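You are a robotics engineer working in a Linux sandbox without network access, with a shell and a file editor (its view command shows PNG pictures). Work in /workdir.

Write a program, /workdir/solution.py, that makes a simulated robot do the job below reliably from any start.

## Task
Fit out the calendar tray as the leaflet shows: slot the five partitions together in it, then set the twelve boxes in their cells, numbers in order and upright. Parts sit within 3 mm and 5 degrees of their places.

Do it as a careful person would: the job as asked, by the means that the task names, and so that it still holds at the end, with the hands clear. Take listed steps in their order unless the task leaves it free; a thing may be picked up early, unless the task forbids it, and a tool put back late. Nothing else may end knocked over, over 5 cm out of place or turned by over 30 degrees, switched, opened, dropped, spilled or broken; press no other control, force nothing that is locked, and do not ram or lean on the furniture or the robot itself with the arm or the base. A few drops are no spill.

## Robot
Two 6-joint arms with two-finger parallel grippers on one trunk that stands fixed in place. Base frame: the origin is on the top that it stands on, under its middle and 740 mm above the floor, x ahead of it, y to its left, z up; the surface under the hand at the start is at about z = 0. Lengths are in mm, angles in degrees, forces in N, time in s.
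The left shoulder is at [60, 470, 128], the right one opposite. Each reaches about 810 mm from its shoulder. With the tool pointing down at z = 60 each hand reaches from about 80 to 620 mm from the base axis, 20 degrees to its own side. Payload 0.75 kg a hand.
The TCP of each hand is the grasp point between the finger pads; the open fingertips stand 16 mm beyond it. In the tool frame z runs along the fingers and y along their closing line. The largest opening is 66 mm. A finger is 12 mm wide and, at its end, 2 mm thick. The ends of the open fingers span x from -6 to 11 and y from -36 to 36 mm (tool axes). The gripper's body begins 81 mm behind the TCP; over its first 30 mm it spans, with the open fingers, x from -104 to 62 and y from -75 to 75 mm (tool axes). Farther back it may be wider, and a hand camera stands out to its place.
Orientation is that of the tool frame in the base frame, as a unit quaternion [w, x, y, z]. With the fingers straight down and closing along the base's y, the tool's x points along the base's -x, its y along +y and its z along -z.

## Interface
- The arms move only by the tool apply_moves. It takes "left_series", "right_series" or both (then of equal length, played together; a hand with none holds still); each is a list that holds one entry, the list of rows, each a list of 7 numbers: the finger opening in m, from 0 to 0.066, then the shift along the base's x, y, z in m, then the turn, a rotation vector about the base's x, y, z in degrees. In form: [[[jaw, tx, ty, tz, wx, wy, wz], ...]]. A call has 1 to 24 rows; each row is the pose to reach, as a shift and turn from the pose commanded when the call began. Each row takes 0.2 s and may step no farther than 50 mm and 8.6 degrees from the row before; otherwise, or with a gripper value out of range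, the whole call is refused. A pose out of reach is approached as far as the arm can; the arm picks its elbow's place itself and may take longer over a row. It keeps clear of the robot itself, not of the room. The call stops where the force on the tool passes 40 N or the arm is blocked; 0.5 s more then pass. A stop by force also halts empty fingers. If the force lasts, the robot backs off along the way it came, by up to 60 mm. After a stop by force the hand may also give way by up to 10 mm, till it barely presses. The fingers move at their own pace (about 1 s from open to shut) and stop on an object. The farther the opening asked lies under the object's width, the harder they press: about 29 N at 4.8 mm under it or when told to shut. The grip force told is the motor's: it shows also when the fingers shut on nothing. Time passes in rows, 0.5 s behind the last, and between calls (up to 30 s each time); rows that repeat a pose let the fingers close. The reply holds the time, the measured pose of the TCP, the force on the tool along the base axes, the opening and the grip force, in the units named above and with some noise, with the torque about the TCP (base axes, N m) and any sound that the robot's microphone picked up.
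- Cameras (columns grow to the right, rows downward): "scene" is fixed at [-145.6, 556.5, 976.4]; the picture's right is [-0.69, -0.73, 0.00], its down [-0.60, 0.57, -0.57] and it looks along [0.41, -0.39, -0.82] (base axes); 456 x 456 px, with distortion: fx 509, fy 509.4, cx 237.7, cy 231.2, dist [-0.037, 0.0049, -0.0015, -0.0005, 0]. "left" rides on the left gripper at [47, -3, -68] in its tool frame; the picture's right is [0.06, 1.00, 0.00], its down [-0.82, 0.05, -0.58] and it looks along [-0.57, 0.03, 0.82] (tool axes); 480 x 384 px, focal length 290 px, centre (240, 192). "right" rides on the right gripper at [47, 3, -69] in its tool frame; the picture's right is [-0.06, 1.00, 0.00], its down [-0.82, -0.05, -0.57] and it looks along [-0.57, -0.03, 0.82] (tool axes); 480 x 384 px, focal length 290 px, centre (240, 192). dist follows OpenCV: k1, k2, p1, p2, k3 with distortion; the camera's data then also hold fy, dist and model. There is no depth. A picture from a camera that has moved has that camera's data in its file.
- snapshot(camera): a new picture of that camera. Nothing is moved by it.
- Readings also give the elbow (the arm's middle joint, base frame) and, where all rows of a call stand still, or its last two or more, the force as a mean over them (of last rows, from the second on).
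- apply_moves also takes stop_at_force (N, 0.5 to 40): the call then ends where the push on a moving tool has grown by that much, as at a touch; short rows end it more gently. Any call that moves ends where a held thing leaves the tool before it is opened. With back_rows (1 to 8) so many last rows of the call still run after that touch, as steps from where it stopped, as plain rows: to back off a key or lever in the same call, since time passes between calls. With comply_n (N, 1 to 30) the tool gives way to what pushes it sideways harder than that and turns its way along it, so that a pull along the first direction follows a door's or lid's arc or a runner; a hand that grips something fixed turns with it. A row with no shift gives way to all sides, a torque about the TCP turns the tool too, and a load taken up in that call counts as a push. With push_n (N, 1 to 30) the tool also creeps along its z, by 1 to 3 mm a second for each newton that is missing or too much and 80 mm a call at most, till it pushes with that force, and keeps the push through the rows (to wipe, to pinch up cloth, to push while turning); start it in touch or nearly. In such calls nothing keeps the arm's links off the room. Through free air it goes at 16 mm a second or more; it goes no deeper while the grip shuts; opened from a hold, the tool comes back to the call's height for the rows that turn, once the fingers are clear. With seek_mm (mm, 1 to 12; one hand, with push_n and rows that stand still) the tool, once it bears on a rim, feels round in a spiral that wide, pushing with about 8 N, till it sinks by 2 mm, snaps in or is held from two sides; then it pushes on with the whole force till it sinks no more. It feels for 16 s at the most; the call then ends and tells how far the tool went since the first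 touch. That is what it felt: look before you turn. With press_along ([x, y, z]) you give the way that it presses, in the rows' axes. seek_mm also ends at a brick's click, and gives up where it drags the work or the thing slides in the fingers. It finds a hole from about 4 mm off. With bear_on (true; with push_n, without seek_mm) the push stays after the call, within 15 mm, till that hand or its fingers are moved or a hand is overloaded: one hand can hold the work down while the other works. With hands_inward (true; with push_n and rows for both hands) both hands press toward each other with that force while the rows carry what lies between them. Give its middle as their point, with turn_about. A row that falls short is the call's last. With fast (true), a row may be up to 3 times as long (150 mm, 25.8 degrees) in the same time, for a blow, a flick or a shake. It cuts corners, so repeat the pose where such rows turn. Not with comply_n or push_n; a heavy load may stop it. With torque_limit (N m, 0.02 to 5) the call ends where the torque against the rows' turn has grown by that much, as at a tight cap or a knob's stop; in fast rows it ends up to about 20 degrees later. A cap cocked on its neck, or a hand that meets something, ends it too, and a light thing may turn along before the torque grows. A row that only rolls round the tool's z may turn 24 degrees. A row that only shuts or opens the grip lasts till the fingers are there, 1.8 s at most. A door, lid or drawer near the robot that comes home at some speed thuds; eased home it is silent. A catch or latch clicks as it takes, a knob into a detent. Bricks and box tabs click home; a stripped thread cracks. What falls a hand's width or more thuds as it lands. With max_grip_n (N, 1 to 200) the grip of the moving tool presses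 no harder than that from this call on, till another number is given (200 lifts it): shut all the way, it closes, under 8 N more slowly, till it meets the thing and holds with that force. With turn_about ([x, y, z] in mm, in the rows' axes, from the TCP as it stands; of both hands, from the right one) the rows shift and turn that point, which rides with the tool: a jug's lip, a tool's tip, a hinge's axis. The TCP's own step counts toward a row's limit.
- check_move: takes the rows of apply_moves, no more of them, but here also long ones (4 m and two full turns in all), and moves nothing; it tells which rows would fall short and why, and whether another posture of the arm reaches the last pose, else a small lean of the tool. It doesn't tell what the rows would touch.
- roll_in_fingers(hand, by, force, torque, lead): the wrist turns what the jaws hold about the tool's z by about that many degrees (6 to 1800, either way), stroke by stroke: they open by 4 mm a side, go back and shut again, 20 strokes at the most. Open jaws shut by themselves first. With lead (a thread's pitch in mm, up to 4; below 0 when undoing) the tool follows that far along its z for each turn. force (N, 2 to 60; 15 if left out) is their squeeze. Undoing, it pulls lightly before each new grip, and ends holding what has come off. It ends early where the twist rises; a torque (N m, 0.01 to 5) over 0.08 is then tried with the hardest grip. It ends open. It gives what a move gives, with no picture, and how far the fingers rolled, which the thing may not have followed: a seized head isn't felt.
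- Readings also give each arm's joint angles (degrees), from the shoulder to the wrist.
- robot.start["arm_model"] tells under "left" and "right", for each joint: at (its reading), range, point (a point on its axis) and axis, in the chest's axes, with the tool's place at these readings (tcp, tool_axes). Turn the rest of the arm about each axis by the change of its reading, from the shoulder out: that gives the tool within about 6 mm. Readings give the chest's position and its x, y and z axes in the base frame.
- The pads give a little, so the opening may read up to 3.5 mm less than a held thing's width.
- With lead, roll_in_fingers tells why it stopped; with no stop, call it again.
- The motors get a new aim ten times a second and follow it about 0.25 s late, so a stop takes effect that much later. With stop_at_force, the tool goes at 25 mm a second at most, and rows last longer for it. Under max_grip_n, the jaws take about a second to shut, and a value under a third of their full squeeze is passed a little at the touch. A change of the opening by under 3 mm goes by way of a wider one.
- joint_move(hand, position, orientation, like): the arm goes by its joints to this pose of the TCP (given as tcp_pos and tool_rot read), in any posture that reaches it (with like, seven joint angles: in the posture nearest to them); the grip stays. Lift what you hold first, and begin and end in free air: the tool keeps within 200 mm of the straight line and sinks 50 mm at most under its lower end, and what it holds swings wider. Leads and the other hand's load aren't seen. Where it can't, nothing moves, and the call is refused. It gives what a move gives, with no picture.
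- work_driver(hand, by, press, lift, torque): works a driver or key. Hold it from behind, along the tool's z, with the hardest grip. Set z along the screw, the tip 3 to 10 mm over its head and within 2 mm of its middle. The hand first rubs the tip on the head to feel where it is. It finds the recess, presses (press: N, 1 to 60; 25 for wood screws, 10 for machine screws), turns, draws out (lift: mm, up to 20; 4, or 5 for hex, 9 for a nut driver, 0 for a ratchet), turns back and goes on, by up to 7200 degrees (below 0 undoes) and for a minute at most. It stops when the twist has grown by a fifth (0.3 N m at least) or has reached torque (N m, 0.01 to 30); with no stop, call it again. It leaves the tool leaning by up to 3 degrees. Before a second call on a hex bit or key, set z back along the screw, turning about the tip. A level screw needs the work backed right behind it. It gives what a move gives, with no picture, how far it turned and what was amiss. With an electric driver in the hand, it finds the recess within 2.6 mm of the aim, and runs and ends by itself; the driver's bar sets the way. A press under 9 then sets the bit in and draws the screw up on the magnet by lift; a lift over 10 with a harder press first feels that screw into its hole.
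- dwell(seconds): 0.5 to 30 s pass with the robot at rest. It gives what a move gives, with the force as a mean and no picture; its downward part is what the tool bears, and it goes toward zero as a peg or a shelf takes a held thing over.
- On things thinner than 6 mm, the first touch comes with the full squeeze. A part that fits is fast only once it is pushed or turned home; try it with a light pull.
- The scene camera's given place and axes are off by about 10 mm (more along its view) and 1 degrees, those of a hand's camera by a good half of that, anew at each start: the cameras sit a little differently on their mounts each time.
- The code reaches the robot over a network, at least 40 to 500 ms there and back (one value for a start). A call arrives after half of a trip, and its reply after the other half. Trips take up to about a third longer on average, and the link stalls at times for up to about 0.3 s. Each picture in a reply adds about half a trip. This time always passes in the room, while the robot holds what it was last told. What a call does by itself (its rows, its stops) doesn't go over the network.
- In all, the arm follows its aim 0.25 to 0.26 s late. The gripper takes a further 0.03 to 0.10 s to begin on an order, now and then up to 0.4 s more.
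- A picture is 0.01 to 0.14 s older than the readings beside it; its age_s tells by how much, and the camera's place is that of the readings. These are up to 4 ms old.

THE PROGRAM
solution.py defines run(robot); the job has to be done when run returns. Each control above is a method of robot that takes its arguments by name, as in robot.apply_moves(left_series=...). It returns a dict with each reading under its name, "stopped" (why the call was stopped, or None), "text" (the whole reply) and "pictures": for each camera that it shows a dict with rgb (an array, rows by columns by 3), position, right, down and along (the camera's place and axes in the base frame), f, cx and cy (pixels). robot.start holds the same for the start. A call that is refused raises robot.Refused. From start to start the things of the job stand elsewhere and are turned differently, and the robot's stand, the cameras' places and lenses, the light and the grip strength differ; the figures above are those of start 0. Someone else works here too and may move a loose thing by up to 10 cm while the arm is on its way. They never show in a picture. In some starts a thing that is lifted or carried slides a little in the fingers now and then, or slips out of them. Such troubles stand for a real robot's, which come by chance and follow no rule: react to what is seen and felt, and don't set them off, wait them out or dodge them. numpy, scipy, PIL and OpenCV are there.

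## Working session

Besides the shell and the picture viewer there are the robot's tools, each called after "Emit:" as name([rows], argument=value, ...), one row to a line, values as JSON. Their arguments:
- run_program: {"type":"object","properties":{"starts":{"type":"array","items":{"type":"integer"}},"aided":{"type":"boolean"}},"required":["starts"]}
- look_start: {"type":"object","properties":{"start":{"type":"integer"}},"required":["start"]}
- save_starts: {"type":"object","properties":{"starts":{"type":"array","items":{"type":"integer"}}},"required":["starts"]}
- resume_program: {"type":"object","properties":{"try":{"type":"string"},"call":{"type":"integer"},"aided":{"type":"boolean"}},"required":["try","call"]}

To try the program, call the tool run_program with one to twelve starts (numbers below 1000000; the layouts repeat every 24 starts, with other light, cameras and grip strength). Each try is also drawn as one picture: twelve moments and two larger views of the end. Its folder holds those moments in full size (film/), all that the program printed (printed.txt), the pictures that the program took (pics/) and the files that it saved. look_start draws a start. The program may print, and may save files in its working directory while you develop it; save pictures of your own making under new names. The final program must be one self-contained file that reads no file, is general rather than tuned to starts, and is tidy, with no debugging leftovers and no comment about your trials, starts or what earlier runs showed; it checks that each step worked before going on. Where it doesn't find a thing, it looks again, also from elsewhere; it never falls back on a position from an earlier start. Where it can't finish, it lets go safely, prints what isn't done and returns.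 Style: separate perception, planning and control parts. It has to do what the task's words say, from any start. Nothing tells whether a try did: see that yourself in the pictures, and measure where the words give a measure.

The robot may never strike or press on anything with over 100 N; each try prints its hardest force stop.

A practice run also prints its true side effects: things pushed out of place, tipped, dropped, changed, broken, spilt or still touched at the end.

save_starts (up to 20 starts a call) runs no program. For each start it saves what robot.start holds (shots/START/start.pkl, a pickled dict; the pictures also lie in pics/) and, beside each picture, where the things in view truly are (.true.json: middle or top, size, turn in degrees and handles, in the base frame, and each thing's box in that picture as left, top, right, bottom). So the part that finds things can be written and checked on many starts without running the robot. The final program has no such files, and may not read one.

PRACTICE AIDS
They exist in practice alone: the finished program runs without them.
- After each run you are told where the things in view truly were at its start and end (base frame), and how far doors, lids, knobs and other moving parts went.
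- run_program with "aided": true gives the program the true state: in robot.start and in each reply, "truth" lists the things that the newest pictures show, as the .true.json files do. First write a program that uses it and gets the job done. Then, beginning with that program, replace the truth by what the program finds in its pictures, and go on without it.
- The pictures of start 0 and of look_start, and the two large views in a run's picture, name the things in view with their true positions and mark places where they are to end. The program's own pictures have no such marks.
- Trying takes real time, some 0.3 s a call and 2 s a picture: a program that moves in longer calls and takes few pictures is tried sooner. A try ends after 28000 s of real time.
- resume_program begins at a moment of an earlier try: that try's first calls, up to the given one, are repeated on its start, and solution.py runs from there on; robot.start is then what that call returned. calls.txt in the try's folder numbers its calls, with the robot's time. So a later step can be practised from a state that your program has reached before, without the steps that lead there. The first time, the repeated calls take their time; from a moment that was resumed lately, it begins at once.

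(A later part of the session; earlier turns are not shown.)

Emit:
run_program(starts=[5016,5017,5018,5019,5020,5021,5022,5023,5024,5025,5026,5027], aided=false)

```text
start 5016: the program ran to its end; ended at 1364 s after 700 calls; force stops 0; side effects: none; picture: runs/036_start5016/film.png
truly, at the start (base frame, mm): long partition middle [440.0, 395.0, 21.0], turned -102.0 degrees; long partition middle [475.0, 388.0, 21.0], turned -102.0 degrees; short partition middle [402.0, -223.0, 21.0], turned -87.0 degrees; short partition middle [437.0, -220.0, 21.0], turned -87.0 degrees; short partition middle [473.0, -218.0, 21.0], turned -87.0 degrees; number one box middle [474.0, -67.0, 26.0], turned 38.0 degrees; number two box middle [245.0, 292.0, 26.0], turned 142.0 degrees; number three box middle [511.0, -353.0, 26.0], turned 52.0 degrees; number four box middle [226.0, -267.0, 26.0], turned 1.0 degrees; number five box middle [161.0, 117.0, 26.0], turned 85.0 degrees; number six box middle [302.0, -155.0, 26.0], turned -115.0 degrees; number seven box middle [461.0, 219.0, 26.0], turned 120.0 degrees; number eight box middle [485.0, 26.0, 26.0], turned 174.0 degrees; number nine box middle [131.0, -87.0, 26.0], turned -97.0 degrees; number ten box middle [232.0, 442.0, 26.0], turned -118.0 degrees; number eleven box middle [370.0, -355.0, 26.0], turned 74.0 degrees
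truly, at the end (base frame, mm): long partition middle [348.0, 71.0, 26.0], turned 90.0 degrees; long partition middle [300.0, 71.0, 26.0], turned 90.0 degrees; short partition middle [324.0, 130.0, 26.0], turned -180.0 degrees; short partition middle [324.0, 71.0, 26.0], turned -180.0 degrees; short partition middle [324.0, 12.0, 26.0], turned -180.0 degrees; number one box middle [373.0, 155.0, 36.0], turned -90.0 degrees; number two box middle [374.0, 100.0, 36.0], turned -90.0 degrees; number three box middle [373.0, 42.0, 36.0], turned -90.0 degrees; number four box middle [375.0, -12.0, 36.0], turned -90.0 degrees; number five box middle [324.0, 154.0, 36.0], turned -90.0 degrees; number six box middle [323.0, 101.0, 36.0], turned -90.0 degrees; number seven box middle [324.0, 42.0, 36.0], turned -90.0 degrees; number eight box middle [324.0, -13.0, 36.0], turned -90.0 degrees; number nine box middle [274.0, 155.0, 36.0], turned -89.0 degrees; number ten box middle [275.0, 100.0, 36.0], turned -90.0 degrees; number eleven box middle [274.0, 43.0, 36.0], turned -90.0 degrees
The tray is fitted out.

start 5017: the program ran to its end; ended at 1300 s after 596 calls; force stops 0; side effects: none; picture: runs/036_start5017/film.png
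truly, at the start (base frame, mm): long partition middle [372.0, 277.0, 21.0], turned -95.0 degrees; long partition middle [407.0, 274.0, 21.0], turned -95.0 degrees; short partition middle [401.0, -309.0, 21.0], turned -102.0 degrees; short partition middle [436.0, -317.0, 21.0], turned -102.0 degrees; short partition middle [472.0, -324.0, 21.0], turned -102.0 degrees; number one box middle [290.0, -364.0, 26.0], turned -82.0 degrees; number two box middle [99.0, 35.0, 26.0], turned -128.0 degrees; number three box middle [165.0, -345.0, 26.0], turned -122.0 degrees; number four box middle [307.0, -219.0, 26.0], turned -74.0 degrees; number five box middle [111.0, -52.0, 26.0], turned 57.0 degrees; number six box middle [174.0, -214.0, 26.0], turned 80.0 degrees; number seven box middle [158.0, 216.0, 26.0], turned -47.0 degrees; number eight box middle [204.0, 302.0, 26.0], turned 75.0 degrees; number nine box middle [454.0, -461.0, 26.0], turned -109.0 degrees; number ten box middle [297.0, 448.0, 26.0], turned 6.0 degrees; number eleven box middle [283.0, -446.0, 26.0], turned 110.0 degrees
truly, at the end (base frame, mm): long partition middle [348.0, -30.0, 26.0], turned 90.0 degrees; long partition middle [301.0, -30.0, 26.0], turned 90.0 degrees; short partition middle [324.0, -30.0, 26.0], turned -180.0 degrees; short partition middle [324.0, 29.0, 26.0], turned 180.0 degrees; short partition middle [324.0, -89.0, 26.0], turned -180.0 degrees; number one box middle [373.0, 53.0, 36.0], turned -90.0 degrees; number two box middle [373.0, 0.0, 36.0], turned -90.0 degrees; number three box middle [375.0, -59.0, 36.0], turned -90.0 degrees; number four box middle [374.0, -114.0, 36.0], turned -90.0 degrees; number five box middle [324.0, 53.0, 36.0], turned -90.0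 degrees; number six box middle [323.0, 0.0, 36.0], turned -90.0 degrees; number seven box middle [323.0, -60.0, 36.0], turned -90.0 degrees; number eight box middle [325.0, -113.0, 36.0], turned -90.0 degrees; number nine box middle [274.0, 53.0, 36.0], turned -90.0 degrees; number ten box middle [274.0, 0.0, 36.0], turned -90.0 degrees; number eleven box middle [274.0, -59.0, 36.0], turned -90.0 degrees
The tray is fitted out.

start 5018: the program ran to its end; ended at 1234 s after 592 calls; force stops 0; side effects: none; picture: runs/036_start5018/film.png
truly, at the start (base frame, mm): long partition middle [353.0, 231.0, 21.0], turned -62.0 degrees; long partition middle [385.0, 248.0, 21.0], turned -62.0 degrees; short partition middle [363.0, -304.0, 21.0], turned -85.0 degrees; short partition middle [399.0, -301.0, 21.0], turned -85.0 degrees; short partition middle [435.0, -298.0, 21.0], turned -85.0 degrees; number one box middle [97.0, -86.0, 26.0], turned -90.0 degrees; number two box middle [187.0, 146.0, 26.0], turned 155.0 degrees; number three box middle [114.0, -234.0, 26.0], turned -147.0 degrees; number four box middle [522.0, -345.0, 26.0], turned 2.0 degrees; number five box middle [522.0, 243.0, 26.0], turned 6.0 degrees; number six box middle [383.0, -445.0, 26.0], turned -74.0 degrees; number seven box middle [334.0, 447.0, 26.0], turned 115.0 degrees; number eight box middle [133.0, 51.0, 26.0], turned -126.0 degrees; number nine box middle [475.0, -166.0, 26.0], turned 49.0 degrees; number ten box middle [206.0, 396.0, 26.0], turned 179.0 degrees; number eleven box middle [198.0, -224.0, 26.0], turned -104.0 degrees
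truly, at the end (base frame, mm): long partition middle [348.0, -29.0, 26.0], turned 90.0 degrees; long partition middle [301.0, -29.0, 26.0], turned 90.0 degrees; short partition middle [324.0, -88.0, 26.0], turned 180.0 degrees; short partition middle [325.0, -29.0, 26.0], turned 180.0 degrees; short partition middle [325.0, 30.0, 26.0], turned 180.0 degrees; number one box middle [375.0, 54.0, 36.0], turned -90.0 degrees; number two box middle [375.0, 0.0, 36.0], turned -90.0 degrees; number three box middle [375.0, -58.0, 36.0], turned -90.0 degrees; number four box middle [374.0, -112.0, 36.0], turned -90.0 degrees; number five box middle [325.0, 54.0, 36.0], turned -90.0 degrees; number six box middle [323.0, 0.0, 36.0], turned -90.0 degrees; number seven box middle [325.0, -58.0, 36.0], turned -90.0 degrees; number eight box middle [325.0, -112.0, 36.0], turned -90.0 degrees; number nine box middle [274.0, 54.0, 36.0], turned -90.0 degrees; number ten box middle [276.0, 1.0, 36.0], turned -90.0 degrees; number eleven box middle [275.0, -58.0, 36.0], turned -90.0 degrees
The tray is fitted out.

start 5019: the program ran to its end; ended at 1551 s after 717 calls; force stops 0; side effects: none; picture: runs/036_start5019/film.png
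truly, at the start (base frame, mm): long partition middle [441.0, 343.0, 21.0], turned -92.0 degrees; long partition middle [477.0, 342.0, 21.0], turned -92.0 degrees; short partition middle [414.0, -216.0, 21.0], turned -77.0 degrees; short partition middle [449.0, -208.0, 21.0], turned -77.0 degrees; short partition middle [484.0, -201.0, 21.0], turned -77.0 degrees; number one box middle [171.0, -229.0, 26.0], turned 44.0 degrees; number two box middle [196.0, 235.0, 26.0], turned -81.0 degrees; number three box middle [125.0, -346.0, 26.0], turned 91.0 degrees; number four box middle [133.0, 6.0, 26.0], turned -178.0 degrees; number five box middle [304.0, 284.0, 26.0], turned 75.0 degrees; number six box middle [304.0, -200.0, 26.0], turned 84.0 degrees; number seven box middle [197.0, 548.0, 26.0], turned -46.0 degrees; number eight box middle [220.0, 381.0, 26.0], turned -20.0 degrees; number nine box middle [447.0, -46.0, 26.0], turned -178.0 degrees; number ten box middle [364.0, 497.0, 26.0], turned -82.0 degrees; number eleven box middle [289.0, -347.0, 26.0], turned 96.0 degrees
truly, at the end (base frame, mm): long partition middle [301.0, 69.0, 26.0], turned 90.0 degrees; long partition middle [348.0, 69.0, 26.0], turned 90.0 degrees; short partition middle [324.0, 129.0, 26.0], turned 180.0 degrees; short partition middle [324.0, 70.0, 26.0], turned 180.0 degrees; short partition middle [324.0, 10.0, 26.0], turned -180.0 degrees; number one box middle [373.0, 153.0, 36.0], turned -90.0 degrees; number two box middle [374.0, 99.0, 36.0], turned -90.0 degrees; number three box middle [374.0, 40.0, 36.0], turned -90.0 degrees; number four box middle [374.0, -14.0, 36.0], turned -90.0 degrees; number five box middle [324.0, 152.0, 36.0], turned -90.0 degrees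; number six box middle [324.0, 99.0, 36.0], turned -90.0 degrees; number seven box middle [325.0, 40.0, 36.0], turned -90.0 degrees; number eight box middle [323.0, -15.0, 36.0], turned -90.0 degrees; number nine box middle [274.0, 153.0, 36.0], turned -90.0 degrees; number ten box middle [274.0, 100.0, 36.0], turned -90.0 degrees; number eleven box middle [274.0, 41.0, 36.0], turned -90.0 degrees
box 12: it isn't where it was
box 12: something is in the way
The tray is fitted out.

start 5020: the program ran to its end; ended at 1358 s after 691 calls; force stops 0; side effects: none; picture: runs/036_start5020/film.png
truly, at the start (base frame, mm): long partition middle [411.0, 349.0, 21.0], turned -105.0 degrees; long partition middle [446.0, 339.0, 21.0], turned -105.0 degrees; short partition middle [447.0, -281.0, 21.0], turned -98.0 degrees; short partition middle [482.0, -287.0, 21.0], turned -98.0 degrees; short partition middle [518.0, -292.0, 21.0], turned -98.0 degrees; number one box middle [57.0, -327.0, 26.0], turned -39.0 degrees; number two box middle [278.0, 232.0, 26.0], turned 176.0 degrees; number three box middle [239.0, -246.0, 26.0], turned -102.0 degrees; number four box middle [259.0, -163.0, 26.0], turned 171.0 degrees; number five box middle [122.0, 53.0, 26.0], turned 140.0 degrees; number six box middle [300.0, -482.0, 26.0], turned 7.0 degrees; number seven box middle [339.0, 524.0, 26.0], turned -4.0 degrees; number eight box middle [181.0, -29.0, 26.0], turned -64.0 degrees; number nine box middle [107.0, -137.0, 26.0], turned 9.0 degrees; number ten box middle [212.0, 311.0, 26.0], turned -97.0 degrees; number eleven box middle [428.0, -415.0, 26.0], turned 81.0 degrees
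truly, at the end (base frame, mm): long partition middle [348.0, 20.0, 26.0], turned 90.0 degrees; long partition middle [301.0, 20.0, 26.0], turned 90.0 degrees; short partition middle [325.0, 79.0, 26.0], turned -180.0 degrees; short partition middle [325.0, 20.0, 26.0], turned -180.0 degrees; short partition middle [325.0, -40.0, 26.0], turned -180.0 degrees; number one box middle [375.0, 103.0, 36.0], turned -90.0 degrees; number two box middle [374.0, 49.0, 36.0], turned -90.0 degrees; number three box middle [375.0, -10.0, 36.0], turned -90.0 degrees; number four box middle [375.0, -64.0, 36.0], turned -90.0 degrees; number five box middle [325.0, 103.0, 36.0], turned -90.0 degrees; number six box middle [325.0, 49.0, 36.0], turned -90.0 degrees; number seven box middle [325.0, -10.0, 36.0], turned -90.0 degrees; number eight box middle [325.0, -64.0, 36.0], turned -90.0 degrees; number nine box middle [275.0, 103.0, 36.0], turned -90.0 degrees; number ten box middle [273.0, 50.0, 36.0], turned -90.0 degrees; number eleven box middle [275.0, -10.0, 36.0], turned -90.0 degrees
box 1: it isn't where it was
The tray is fitted out.

start 5021: the program ran to its end; ended at 1349 s after 687 calls; force stops 0; side effects: none; picture: runs/036_start5021/film.png
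truly, at the start (base frame, mm): long partition middle [448.0, 406.0, 21.0], turned -78.0 degrees; long partition middle [483.0, 413.0, 21.0], turned -78.0 degrees; short partition middle [421.0, -214.0, 21.0], turned -97.0 degrees; short partition middle [457.0, -219.0, 21.0], turned -97.0 degrees; short partition middle [492.0, -223.0, 21.0], turned -97.0 degrees; number one box middle [261.0, -116.0, 26.0], turned 89.0 degrees; number two box middle [84.0, 286.0, 26.0], turned -88.0 degrees; number three box middle [52.0, -302.0, 26.0], turned 74.0 degrees; number four box middle [613.0, -195.0, 26.0], turned 102.0 degrees; number five box middle [462.0, 252.0, 26.0], turned 105.0 degrees; number six box middle [344.0, -397.0, 26.0], turned 115.0 degrees; number seven box middle [96.0, 189.0, 26.0], turned 178.0 degrees; number eight box middle [481.0, 51.0, 26.0], turned 39.0 degrees; number nine box middle [127.0, 51.0, 26.0], turned -48.0 degrees; number ten box middle [330.0, 417.0, 26.0], turned -73.0 degrees; number eleven box middle [302.0, -208.0, 26.0], turned 27.0 degrees
truly, at the end (base frame, mm): long partition middle [301.0, 69.0, 26.0], turned 90.0 degrees; long partition middle [348.0, 69.0, 26.0], turned 90.0 degrees; short partition middle [324.0, 128.0, 26.0], turned -180.0 degrees; short partition middle [324.0, 70.0, 26.0], turned 180.0 degrees; short partition middle [324.0, 11.0, 26.0], turned -180.0 degrees; number one box middle [374.0, 153.0, 36.0], turned -90.0 degrees; number two box middle [374.0, 99.0, 36.0], turned -90.0 degrees; number three box middle [375.0, 40.0, 36.0], turned -90.0 degrees; number four box middle [374.0, -14.0, 36.0], turned -90.0 degrees; number five box middle [325.0, 153.0, 36.0], turned -90.0 degrees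; number six box middle [324.0, 99.0, 36.0], turned -90.0 degrees; number seven box middle [325.0, 40.0, 36.0], turned -90.0 degrees; number eight box middle [326.0, -15.0, 36.0], turned -90.0 degrees; number nine box middle [275.0, 153.0, 36.0], turned -90.0 degrees; number ten box middle [275.0, 99.0, 36.0], turned -90.0 degrees; number eleven box middle [274.0, 40.0, 36.0], turned -90.0 degrees
box 4: the move was stopped: stopped in row 8 (right hand): the held thing left the tool; the commanded pose is now the measured one
box 5: it isn't where it was
The tray is fitted out.

start 5022: the program ran to its end; ended at 1212 s after 624 calls; force stops 0; side effects: none; picture: runs/036_start5022/film.png
truly, at the start (base frame, mm): long partition middle [451.0, 282.0, 21.0], turned -89.0 degrees; long partition middle [487.0, 283.0, 21.0], turned -89.0 degrees; short partition middle [344.0, -293.0, 21.0], turned -82.0 degrees; short partition middle [379.0, -288.0, 21.0], turned -82.0 degrees; short partition middle [415.0, -284.0, 21.0], turned -82.0 degrees; number one box middle [253.0, -298.0, 26.0], turned -99.0 degrees; number two box middle [236.0, 285.0, 26.0], turned 169.0 degrees; number three box middle [480.0, -79.0, 26.0], turned 34.0 degrees; number four box middle [141.0, -284.0, 26.0], turned -101.0 degrees; number five box middle [313.0, 272.0, 26.0], turned -47.0 degrees; number six box middle [350.0, -420.0, 26.0], turned -147.0 degrees; number seven box middle [293.0, 421.0, 26.0], turned 114.0 degrees; number eight box middle [275.0, 166.0, 26.0], turned -80.0 degrees; number nine box middle [233.0, -474.0, 26.0], turned 179.0 degrees; number ten box middle [144.0, 32.0, 26.0], turned -176.0 degrees; number eleven box middle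 [127.0, -112.0, 26.0], turned 31.0 degrees
truly, at the end (base frame, mm): long partition middle [301.0, -29.0, 26.0], turned 90.0 degrees; long partition middle [348.0, -29.0, 26.0], turned 90.0 degrees; short partition middle [324.0, -88.0, 26.0], turned -180.0 degrees; short partition middle [324.0, -29.0, 26.0], turned 180.0 degrees; short partition middle [324.0, 30.0, 26.0], turned 180.0 degrees; number one box middle [375.0, 54.0, 36.0], turned -90.0 degrees; number two box middle [375.0, 0.0, 36.0], turned -90.0 degrees; number three box middle [375.0, -58.0, 36.0], turned -90.0 degrees; number four box middle [373.0, -113.0, 36.0], turned -90.0 degrees; number five box middle [325.0, 54.0, 36.0], turned -90.0 degrees; number six box middle [324.0, 0.0, 36.0], turned -90.0 degrees; number seven box middle [324.0, -59.0, 36.0], turned -90.0 degrees; number eight box middle [324.0, -112.0, 36.0], turned -90.0 degrees; number nine box middle [275.0, 55.0, 36.0], turned -90.0 degrees; number ten box middle [275.0, 0.0, 36.0], turned -90.0 degrees; number eleven box middle [273.0, -59.0, 36.0], turned -90.0 degrees
The tray is fitted out.

start 5023: the program ran to its end; ended at 1528 s after 695 calls; force stops 0; side effects: none; picture: runs/036_start5023/film.png
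truly, at the start (base frame, mm): long partition middle [447.0, 310.0, 21.0], turned -90.0 degrees; long partition middle [483.0, 310.0, 21.0], turned -90.0 degrees; short partition middle [413.0, -269.0, 21.0], turned -90.0 degrees; short partition middle [449.0, -269.0, 21.0], turned -90.0 degrees; short partition middle [485.0, -269.0, 21.0], turned -90.0 degrees; number one box middle [254.0, -230.0, 26.0], turned -3.0 degrees; number two box middle [270.0, 506.0, 26.0], turned 87.0 degrees; number three box middle [130.0, -233.0, 26.0], turned 17.0 degrees; number four box middle [148.0, 5.0, 26.0], turned 142.0 degrees; number five box middle [354.0, 241.0, 26.0], turned 77.0 degrees; number six box middle [407.0, -406.0, 26.0], turned 67.0 degrees; number seven box middle [170.0, 122.0, 26.0], turned 42.0 degrees; number eight box middle [475.0, 20.0, 26.0], turned 105.0 degrees; number nine box middle [329.0, -220.0, 26.0], turned -78.0 degrees; number ten box middle [372.0, 471.0, 26.0], turned -20.0 degrees; number eleven box middle [245.0, -341.0, 26.0], turned -48.0 degrees
truly, at the end (base frame, mm): long partition middle [301.0, 19.0, 26.0], turned 90.0 degrees; long partition middle [348.0, 19.0, 26.0], turned 90.0 degrees; short partition middle [325.0, 79.0, 26.0], turned 180.0 degrees; short partition middle [325.0, 20.0, 26.0], turned 180.0 degrees; short partition middle [325.0, -40.0, 26.0], turned 180.0 degrees; number one box middle [375.0, 102.0, 36.0], turned -90.0 degrees; number two box middle [375.0, 48.0, 36.0], turned -90.0 degrees; number three box middle [374.0, -10.0, 36.0], turned -90.0 degrees; number four box middle [375.0, -64.0, 36.0], turned -90.0 degrees; number five box middle [325.0, 102.0, 36.0], turned -90.0 degrees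; number six box middle [325.0, 48.0, 36.0], turned -90.0 degrees; number seven box middle [324.0, -11.0, 36.0], turned -90.0 degrees; number eight box middle [324.0, -64.0, 36.0], turned -90.0 degrees; number nine box middle [275.0, 103.0, 36.0], turned -90.0 degrees; number ten box middle [275.0, 48.0, 36.0], turned -90.0 degrees; number eleven box middle [275.0, -10.0, 36.0], turned -90.0 degrees
box 2: it isn't where it was
The tray is fitted out.

start 5024: the program ran to its end; ended at 1335 s after 647 calls; force stops 0; side effects: none; picture: runs/036_start5024/film.png
truly, at the start (base frame, mm): long partition middle [478.0, 289.0, 21.0], turned -93.0 degrees; long partition middle [514.0, 287.0, 21.0], turned -93.0 degrees; short partition middle [420.0, -283.0, 21.0], turned -94.0 degrees; short partition middle [456.0, -285.0, 21.0], turned -94.0 degrees; short partition middle [492.0, -288.0, 21.0], turned -94.0 degrees; number one box middle [469.0, -67.0, 26.0], turned -19.0 degrees; number two box middle [210.0, 282.0, 26.0], turned -35.0 degrees; number three box middle [281.0, -458.0, 26.0], turned 16.0 degrees; number four box middle [323.0, -292.0, 26.0], turned 51.0 degrees; number five box middle [157.0, -2.0, 26.0], turned -1.0 degrees; number six box middle [406.0, -470.0, 26.0], turned -107.0 degrees; number seven box middle [89.0, 105.0, 26.0], turned -19.0 degrees; number eight box middle [470.0, 52.0, 26.0], turned 86.0 degrees; number nine box middle [186.0, -205.0, 26.0], turned -106.0 degrees; number ten box middle [384.0, 436.0, 26.0], turned -33.0 degrees; number eleven box middle [630.0, -287.0, 26.0], turned -167.0 degrees
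truly, at the end (base frame, mm): long partition middle [302.0, -31.0, 26.0], turned 90.0 degrees; long partition middle [349.0, -31.0, 26.0], turned 90.0 degrees; short partition middle [325.0, 29.0, 26.0], turned 180.0 degrees; short partition middle [325.0, -30.0, 26.0], turned -180.0 degrees; short partition middle [325.0, -89.0, 26.0], turned -180.0 degrees; number one box middle [376.0, 53.0, 36.0], turned -90.0 degrees; number two box middle [376.0, -2.0, 36.0], turned -90.0 degrees; number three box middle [376.0, -60.0, 36.0], turned -90.0 degrees; number four box middle [376.0, -114.0, 36.0], turned -90.0 degrees; number five box middle [326.0, 52.0, 36.0], turned -90.0 degrees; number six box middle [325.0, -1.0, 36.0], turned -90.0 degrees; number seven box middle [325.0, -60.0, 36.0], turned -90.0 degrees; number eight box middle [325.0, -114.0, 36.0], turned -90.0 degrees; number nine box middle [276.0, 53.0, 36.0], turned -90.0 degrees; number ten box middle [275.0, -1.0, 36.0], turned -90.0 degrees; number eleven box middle [275.0, -59.0, 36.0], turned -90.0 degrees
box 11: it isn't where it was
The tray is fitted out.

start 5025: the program ran to its end; ended at 1391 s after 673 calls; force stops 0; side effects: none; picture: runs/036_start5025/film.png
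truly, at the start (base frame, mm): long partition middle [438.0, 384.0, 21.0], turned -84.0 degrees; long partition middle [474.0, 388.0, 21.0], turned -84.0 degrees; short partition middle [372.0, -236.0, 21.0], turned -110.0 degrees; short partition middle [406.0, -248.0, 21.0], turned -110.0 degrees; short partition middle [440.0, -261.0, 21.0], turned -110.0 degrees; number one box middle [483.0, 22.0, 26.0], turned 105.0 degrees; number two box middle [314.0, 346.0, 26.0], turned -177.0 degrees; number three box middle [515.0, -374.0, 26.0], turned -176.0 degrees; number four box middle [162.0, -121.0, 26.0], turned 115.0 degrees; number five box middle [192.0, 562.0, 26.0], turned 83.0 degrees; number seven box middle [251.0, 479.0, 26.0], turned -104.0 degrees; number eight box middle [179.0, 215.0, 26.0], turned -159.0 degrees; number nine box middle [431.0, -416.0, 26.0], turned 51.0 degrees; number ten box middle [361.0, 247.0, 26.0], turned -63.0 degrees; number eleven box middle [237.0, -442.0, 26.0], turned 103.0 degrees; number twelve box middle [482.0, 159.0, 26.0], turned 74.0 degrees
truly, at the end (base frame, mm): long partition middle [349.0, 69.0, 26.0], turned 90.0 degrees; long partition middle [302.0, 69.0, 26.0], turned 90.0 degrees; short partition middle [325.0, 128.0, 26.0], turned 180.0 degrees; short partition middle [325.0, 69.0, 26.0], turned -180.0 degrees; short partition middle [325.0, 10.0, 26.0], turned -180.0 degrees; number one box middle [375.0, 152.0, 36.0], turned -90.0 degrees; number two box middle [375.0, 98.0, 36.0], turned -90.0 degrees; number three box middle [375.0, 40.0, 36.0], turned -90.0 degrees; number four box middle [376.0, -14.0, 36.0], turned -90.0 degrees; number five box middle [325.0, 152.0, 36.0], turned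 -90.0 degrees; number six box middle [326.0, 98.0, 36.0], turned -90.0 degrees; number seven box middle [326.0, 39.0, 36.0], turned -90.0 degrees; number eight box middle [326.0, -15.0, 36.0], turned -90.0 degrees; number nine box middle [274.0, 153.0, 36.0], turned -90.0 degrees; number ten box middle [276.0, 98.0, 36.0], turned -90.0 degrees; number eleven box middle [276.0, 39.0, 36.0], turned -90.0 degrees
The tray is fitted out.

start 5026: the program ran to its end; ended at 1272 s after 641 calls; force stops 0; side effects: none; picture: runs/036_start5026/film.png
truly, at the start (base frame, mm): long partition middle [458.0, 244.0, 21.0], turned -102.0 degrees; long partition middle [493.0, 237.0, 21.0], turned -102.0 degrees; short partition middle [427.0, -367.0, 21.0], turned -89.0 degrees; short partition middle [463.0, -366.0, 21.0], turned -89.0 degrees; short partition middle [499.0, -366.0, 21.0], turned -89.0 degrees; number one box middle [136.0, -211.0, 26.0], turned 28.0 degrees; number two box middle [231.0, 152.0, 26.0], turned 61.0 degrees; number three box middle [176.0, -375.0, 26.0], turned 162.0 degrees; number four box middle [202.0, -511.0, 26.0], turned -118.0 degrees; number five box middle [341.0, 152.0, 26.0], turned -155.0 degrees; number six box middle [287.0, -582.0, 26.0], turned -135.0 degrees; number seven box middle [351.0, 344.0, 26.0], turned -17.0 degrees; number eight box middle [163.0, -38.0, 26.0], turned -10.0 degrees; number nine box middle [445.0, -504.0, 26.0], turned 100.0 degrees; number ten box middle [259.0, 309.0, 26.0], turned 91.0 degrees; number eleven box middle [487.0, -586.0, 26.0], turned 68.0 degrees
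truly, at the end (base frame, mm): long partition middle [302.0, -81.0, 26.0], turned 90.0 degrees; long partition middle [349.0, -81.0, 26.0], turned 90.0 degrees; short partition middle [325.0, -21.0, 26.0], turned 180.0 degrees; short partition middle [325.0, -80.0, 26.0], turned -180.0 degrees; short partition middle [325.0, -139.0, 26.0], turned -180.0 degrees; number one box middle [375.0, 2.0, 36.0], turned -90.0 degrees; number two box middle [375.0, -51.0, 36.0], turned -90.0 degrees; number three box middle [376.0, -110.0, 36.0], turned -90.0 degrees; number four box middle [375.0, -164.0, 36.0], turned -90.0 degrees; number five box middle [326.0, 2.0, 36.0], turned -90.0 degrees; number six box middle [325.0, -51.0, 36.0], turned -90.0 degrees; number seven box middle [326.0, -111.0, 36.0], turned -90.0 degrees; number eight box middle [325.0, -164.0, 36.0], turned -90.0 degrees; number nine box middle [276.0, 3.0, 36.0], turned -90.0 degrees; number ten box middle [276.0, -52.0, 36.0], turned -90.0 degrees; number eleven box middle [276.0, -110.0, 36.0], turned -90.0 degrees
The tray is fitted out.

start 5027: the program ran to its end; ended at 1379 s after 663 calls; force stops 0; side effects: none; picture: runs/036_start5027/film.png
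truly, at the start (base frame, mm): long partition middle [466.0, 241.0, 21.0], turned -90.0 degrees; long partition middle [502.0, 241.0, 21.0], turned -90.0 degrees; short partition middle [358.0, -346.0, 21.0], turned -64.0 degrees; short partition middle [391.0, -330.0, 21.0], turned -64.0 degrees; short partition middle [423.0, -314.0, 21.0], turned -64.0 degrees; number one box middle [211.0, -415.0, 26.0], turned -52.0 degrees; number two box middle [228.0, 414.0, 26.0], turned -47.0 degrees; number three box middle [487.0, -510.0, 26.0], turned -89.0 degrees; number four box middle [463.0, -159.0, 26.0], turned -174.0 degrees; number five box middle [334.0, 138.0, 26.0], turned 85.0 degrees; number six box middle [172.0, -326.0, 26.0], turned 87.0 degrees; number seven box middle [473.0, -27.0, 26.0], turned -157.0 degrees; number eight box middle [351.0, 231.0, 26.0], turned -101.0 degrees; number nine box middle [133.0, -40.0, 26.0], turned -102.0 degrees; number ten box middle [255.0, 234.0, 26.0], turned -32.0 degrees; number eleven box middle [409.0, -511.0, 26.0], turned 88.0 degrees
truly, at the end (base frame, mm): long partition middle [301.0, -79.0, 26.0], turned 90.0 degrees; long partition middle [348.0, -79.0, 26.0], turned 90.0 degrees; short partition middle [324.0, -138.0, 26.0], turned -180.0 degrees; short partition middle [324.0, -79.0, 26.0], turned -180.0 degrees; short partition middle [324.0, -20.0, 26.0], turned 180.0 degrees; number one box middle [374.0, 5.0, 36.0], turned -90.0 degrees; number two box middle [374.0, -50.0, 36.0], turned -90.0 degrees; number three box middle [375.0, -109.0, 36.0], turned -90.0 degrees; number four box middle [375.0, -163.0, 36.0], turned -90.0 degrees; number five box middle [324.0, 5.0, 36.0], turned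 -90.0 degrees; number six box middle [325.0, -50.0, 36.0], turned -90.0 degrees; number seven box middle [324.0, -109.0, 36.0], turned -90.0 degrees; number eight box middle [324.0, -163.0, 36.0], turned -90.0 degrees; number nine box middle [273.0, 5.0, 36.0], turned -90.0 degrees; number ten box middle [274.0, -49.0, 36.0], turned -90.0 degrees; number eleven box middle [274.0, -108.0, 36.0], turned -89.0 degrees
The tray is fitted out.
```

```bash
cd /workdir && cmp solution.py /tmp/solution_final.py && echo same && cat dev/ends.py && python dev/ends.py 036 -1 && ls runs | tail -15
```

```text
same
import sys,glob,cv2,numpy as np,os,re
ims=[]
for d in sorted(glob.glob(f'/workdir/runs/{sys.argv[1]}_start*')):
    fs=sorted((f for f in glob.glob(d+'/pics/*.png') if re.search(r'\d+_(left|right)\.png',f)),key=lambda f:int(os.path.basename(f).split('_')[0]))
    im=cv2.imread(fs[int(sys.argv[2]) if len(sys.argv)>2 else -2])[::-1,::-1].copy()
    cv2.putText(im,d[-3:],(5,22),0,.8,(0,255,255),2); ims.append(im)
while len(ims)%4: ims.append(0*ims[0])
cv2.imwrite('/workdir/view/ends.png',np.vstack([np.hstack(ims[i:i+4]) for i in range(0,len(ims),4)]))
035_start321
035_start322
035_start323
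036_start5016
036_start5017
036_start5018
036_start5019
036_start5020
036_start5021
036_start5022
036_start5023
036_start5024
036_start5025
036_start5026
036_start5027
```

View /workdir/view/ends.png

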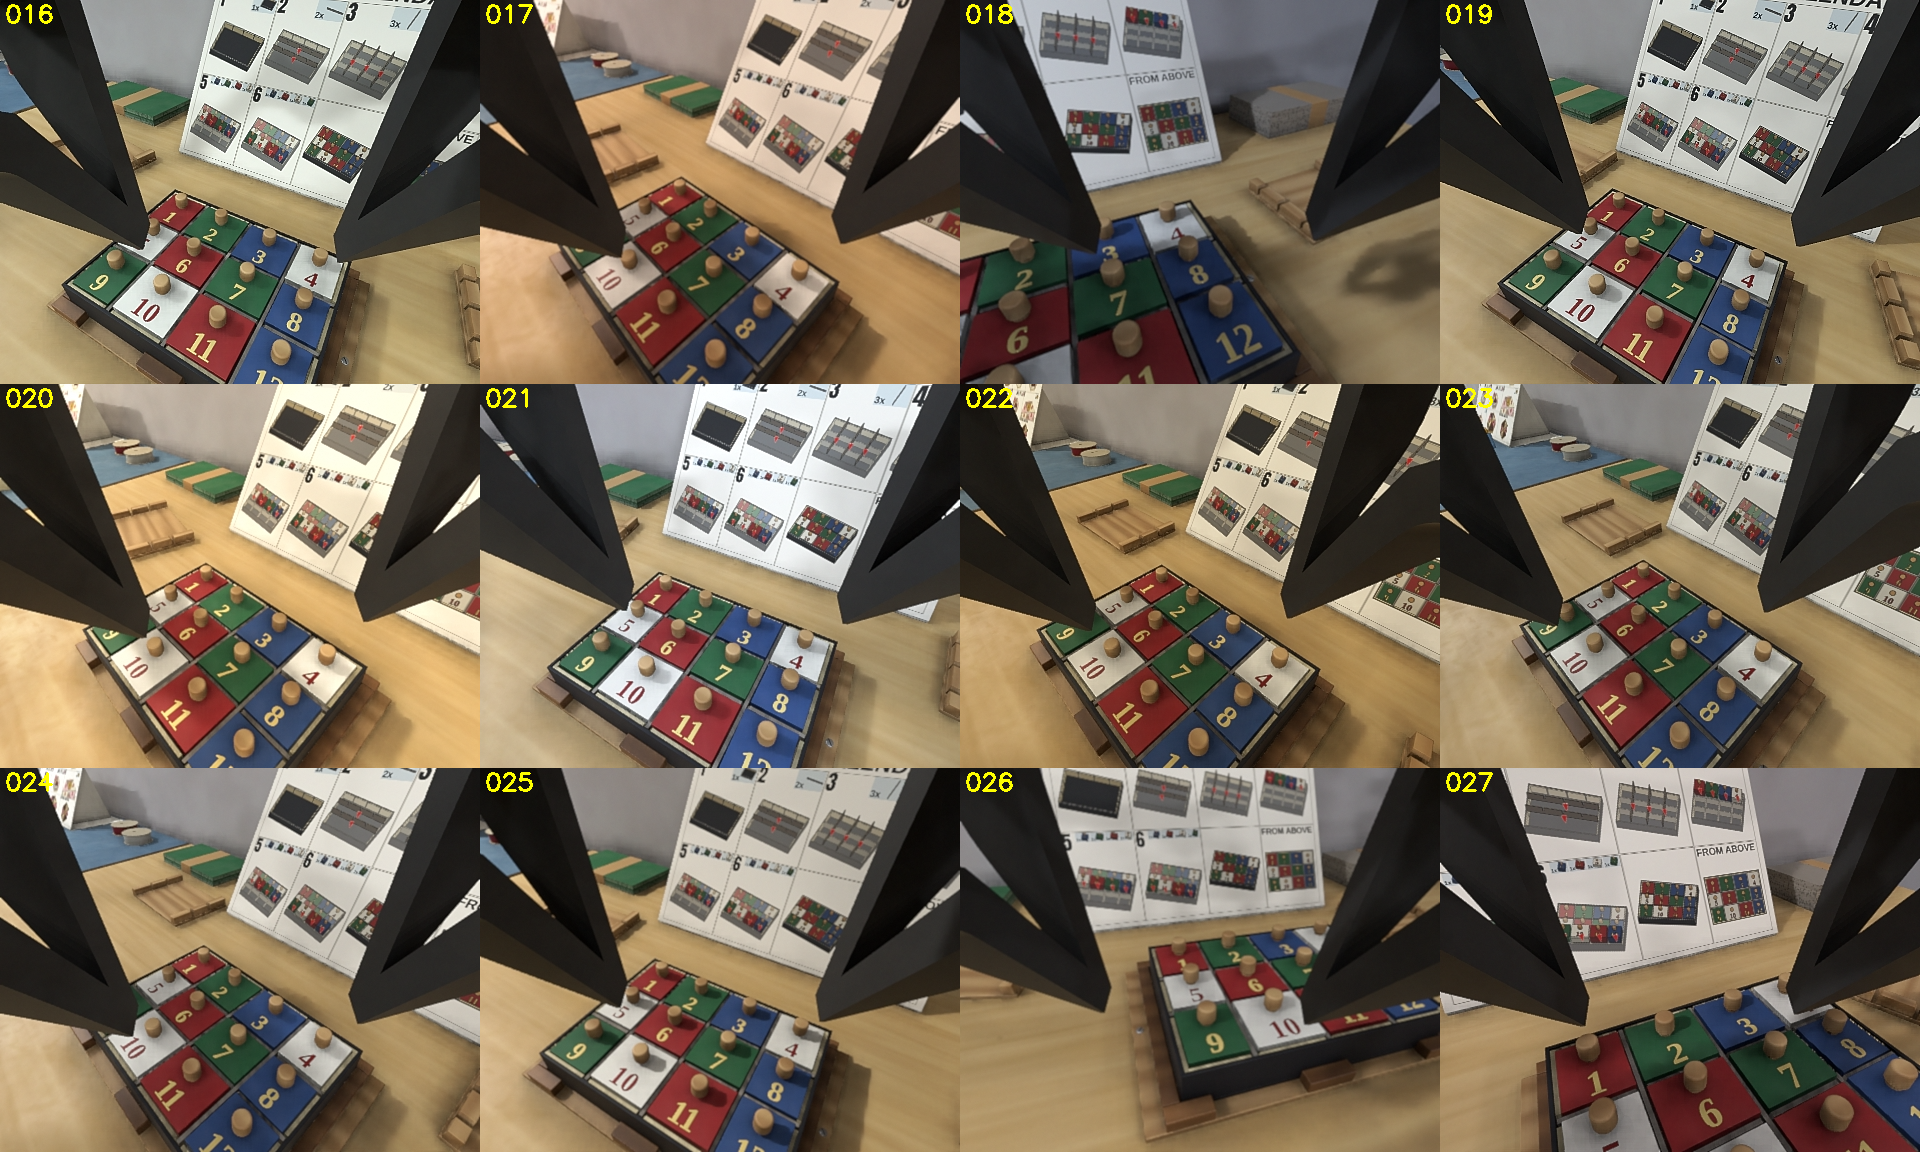

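```bash
cd /workdir && python dev/ends.py 036 -2 && ls runs/036_start5027 runs/036_start5027/film && cat runs/036_start5019/printed.txt
```

```text
runs/036_start5027:
calls.txt
film
film.png
pics
printed.txt
solution.py

runs/036_start5027/film:
00_0s.png
01_41s.png
02_98s.png
03_142s.png
04_205s.png
05_328s.png
06_457s.png
07_704s.png
08_827s.png
09_970s.png
10_1201s.png
11_1379s.png
box 12: it isn't where it was
box 12: something is in the way
The tray is fitted out.
```

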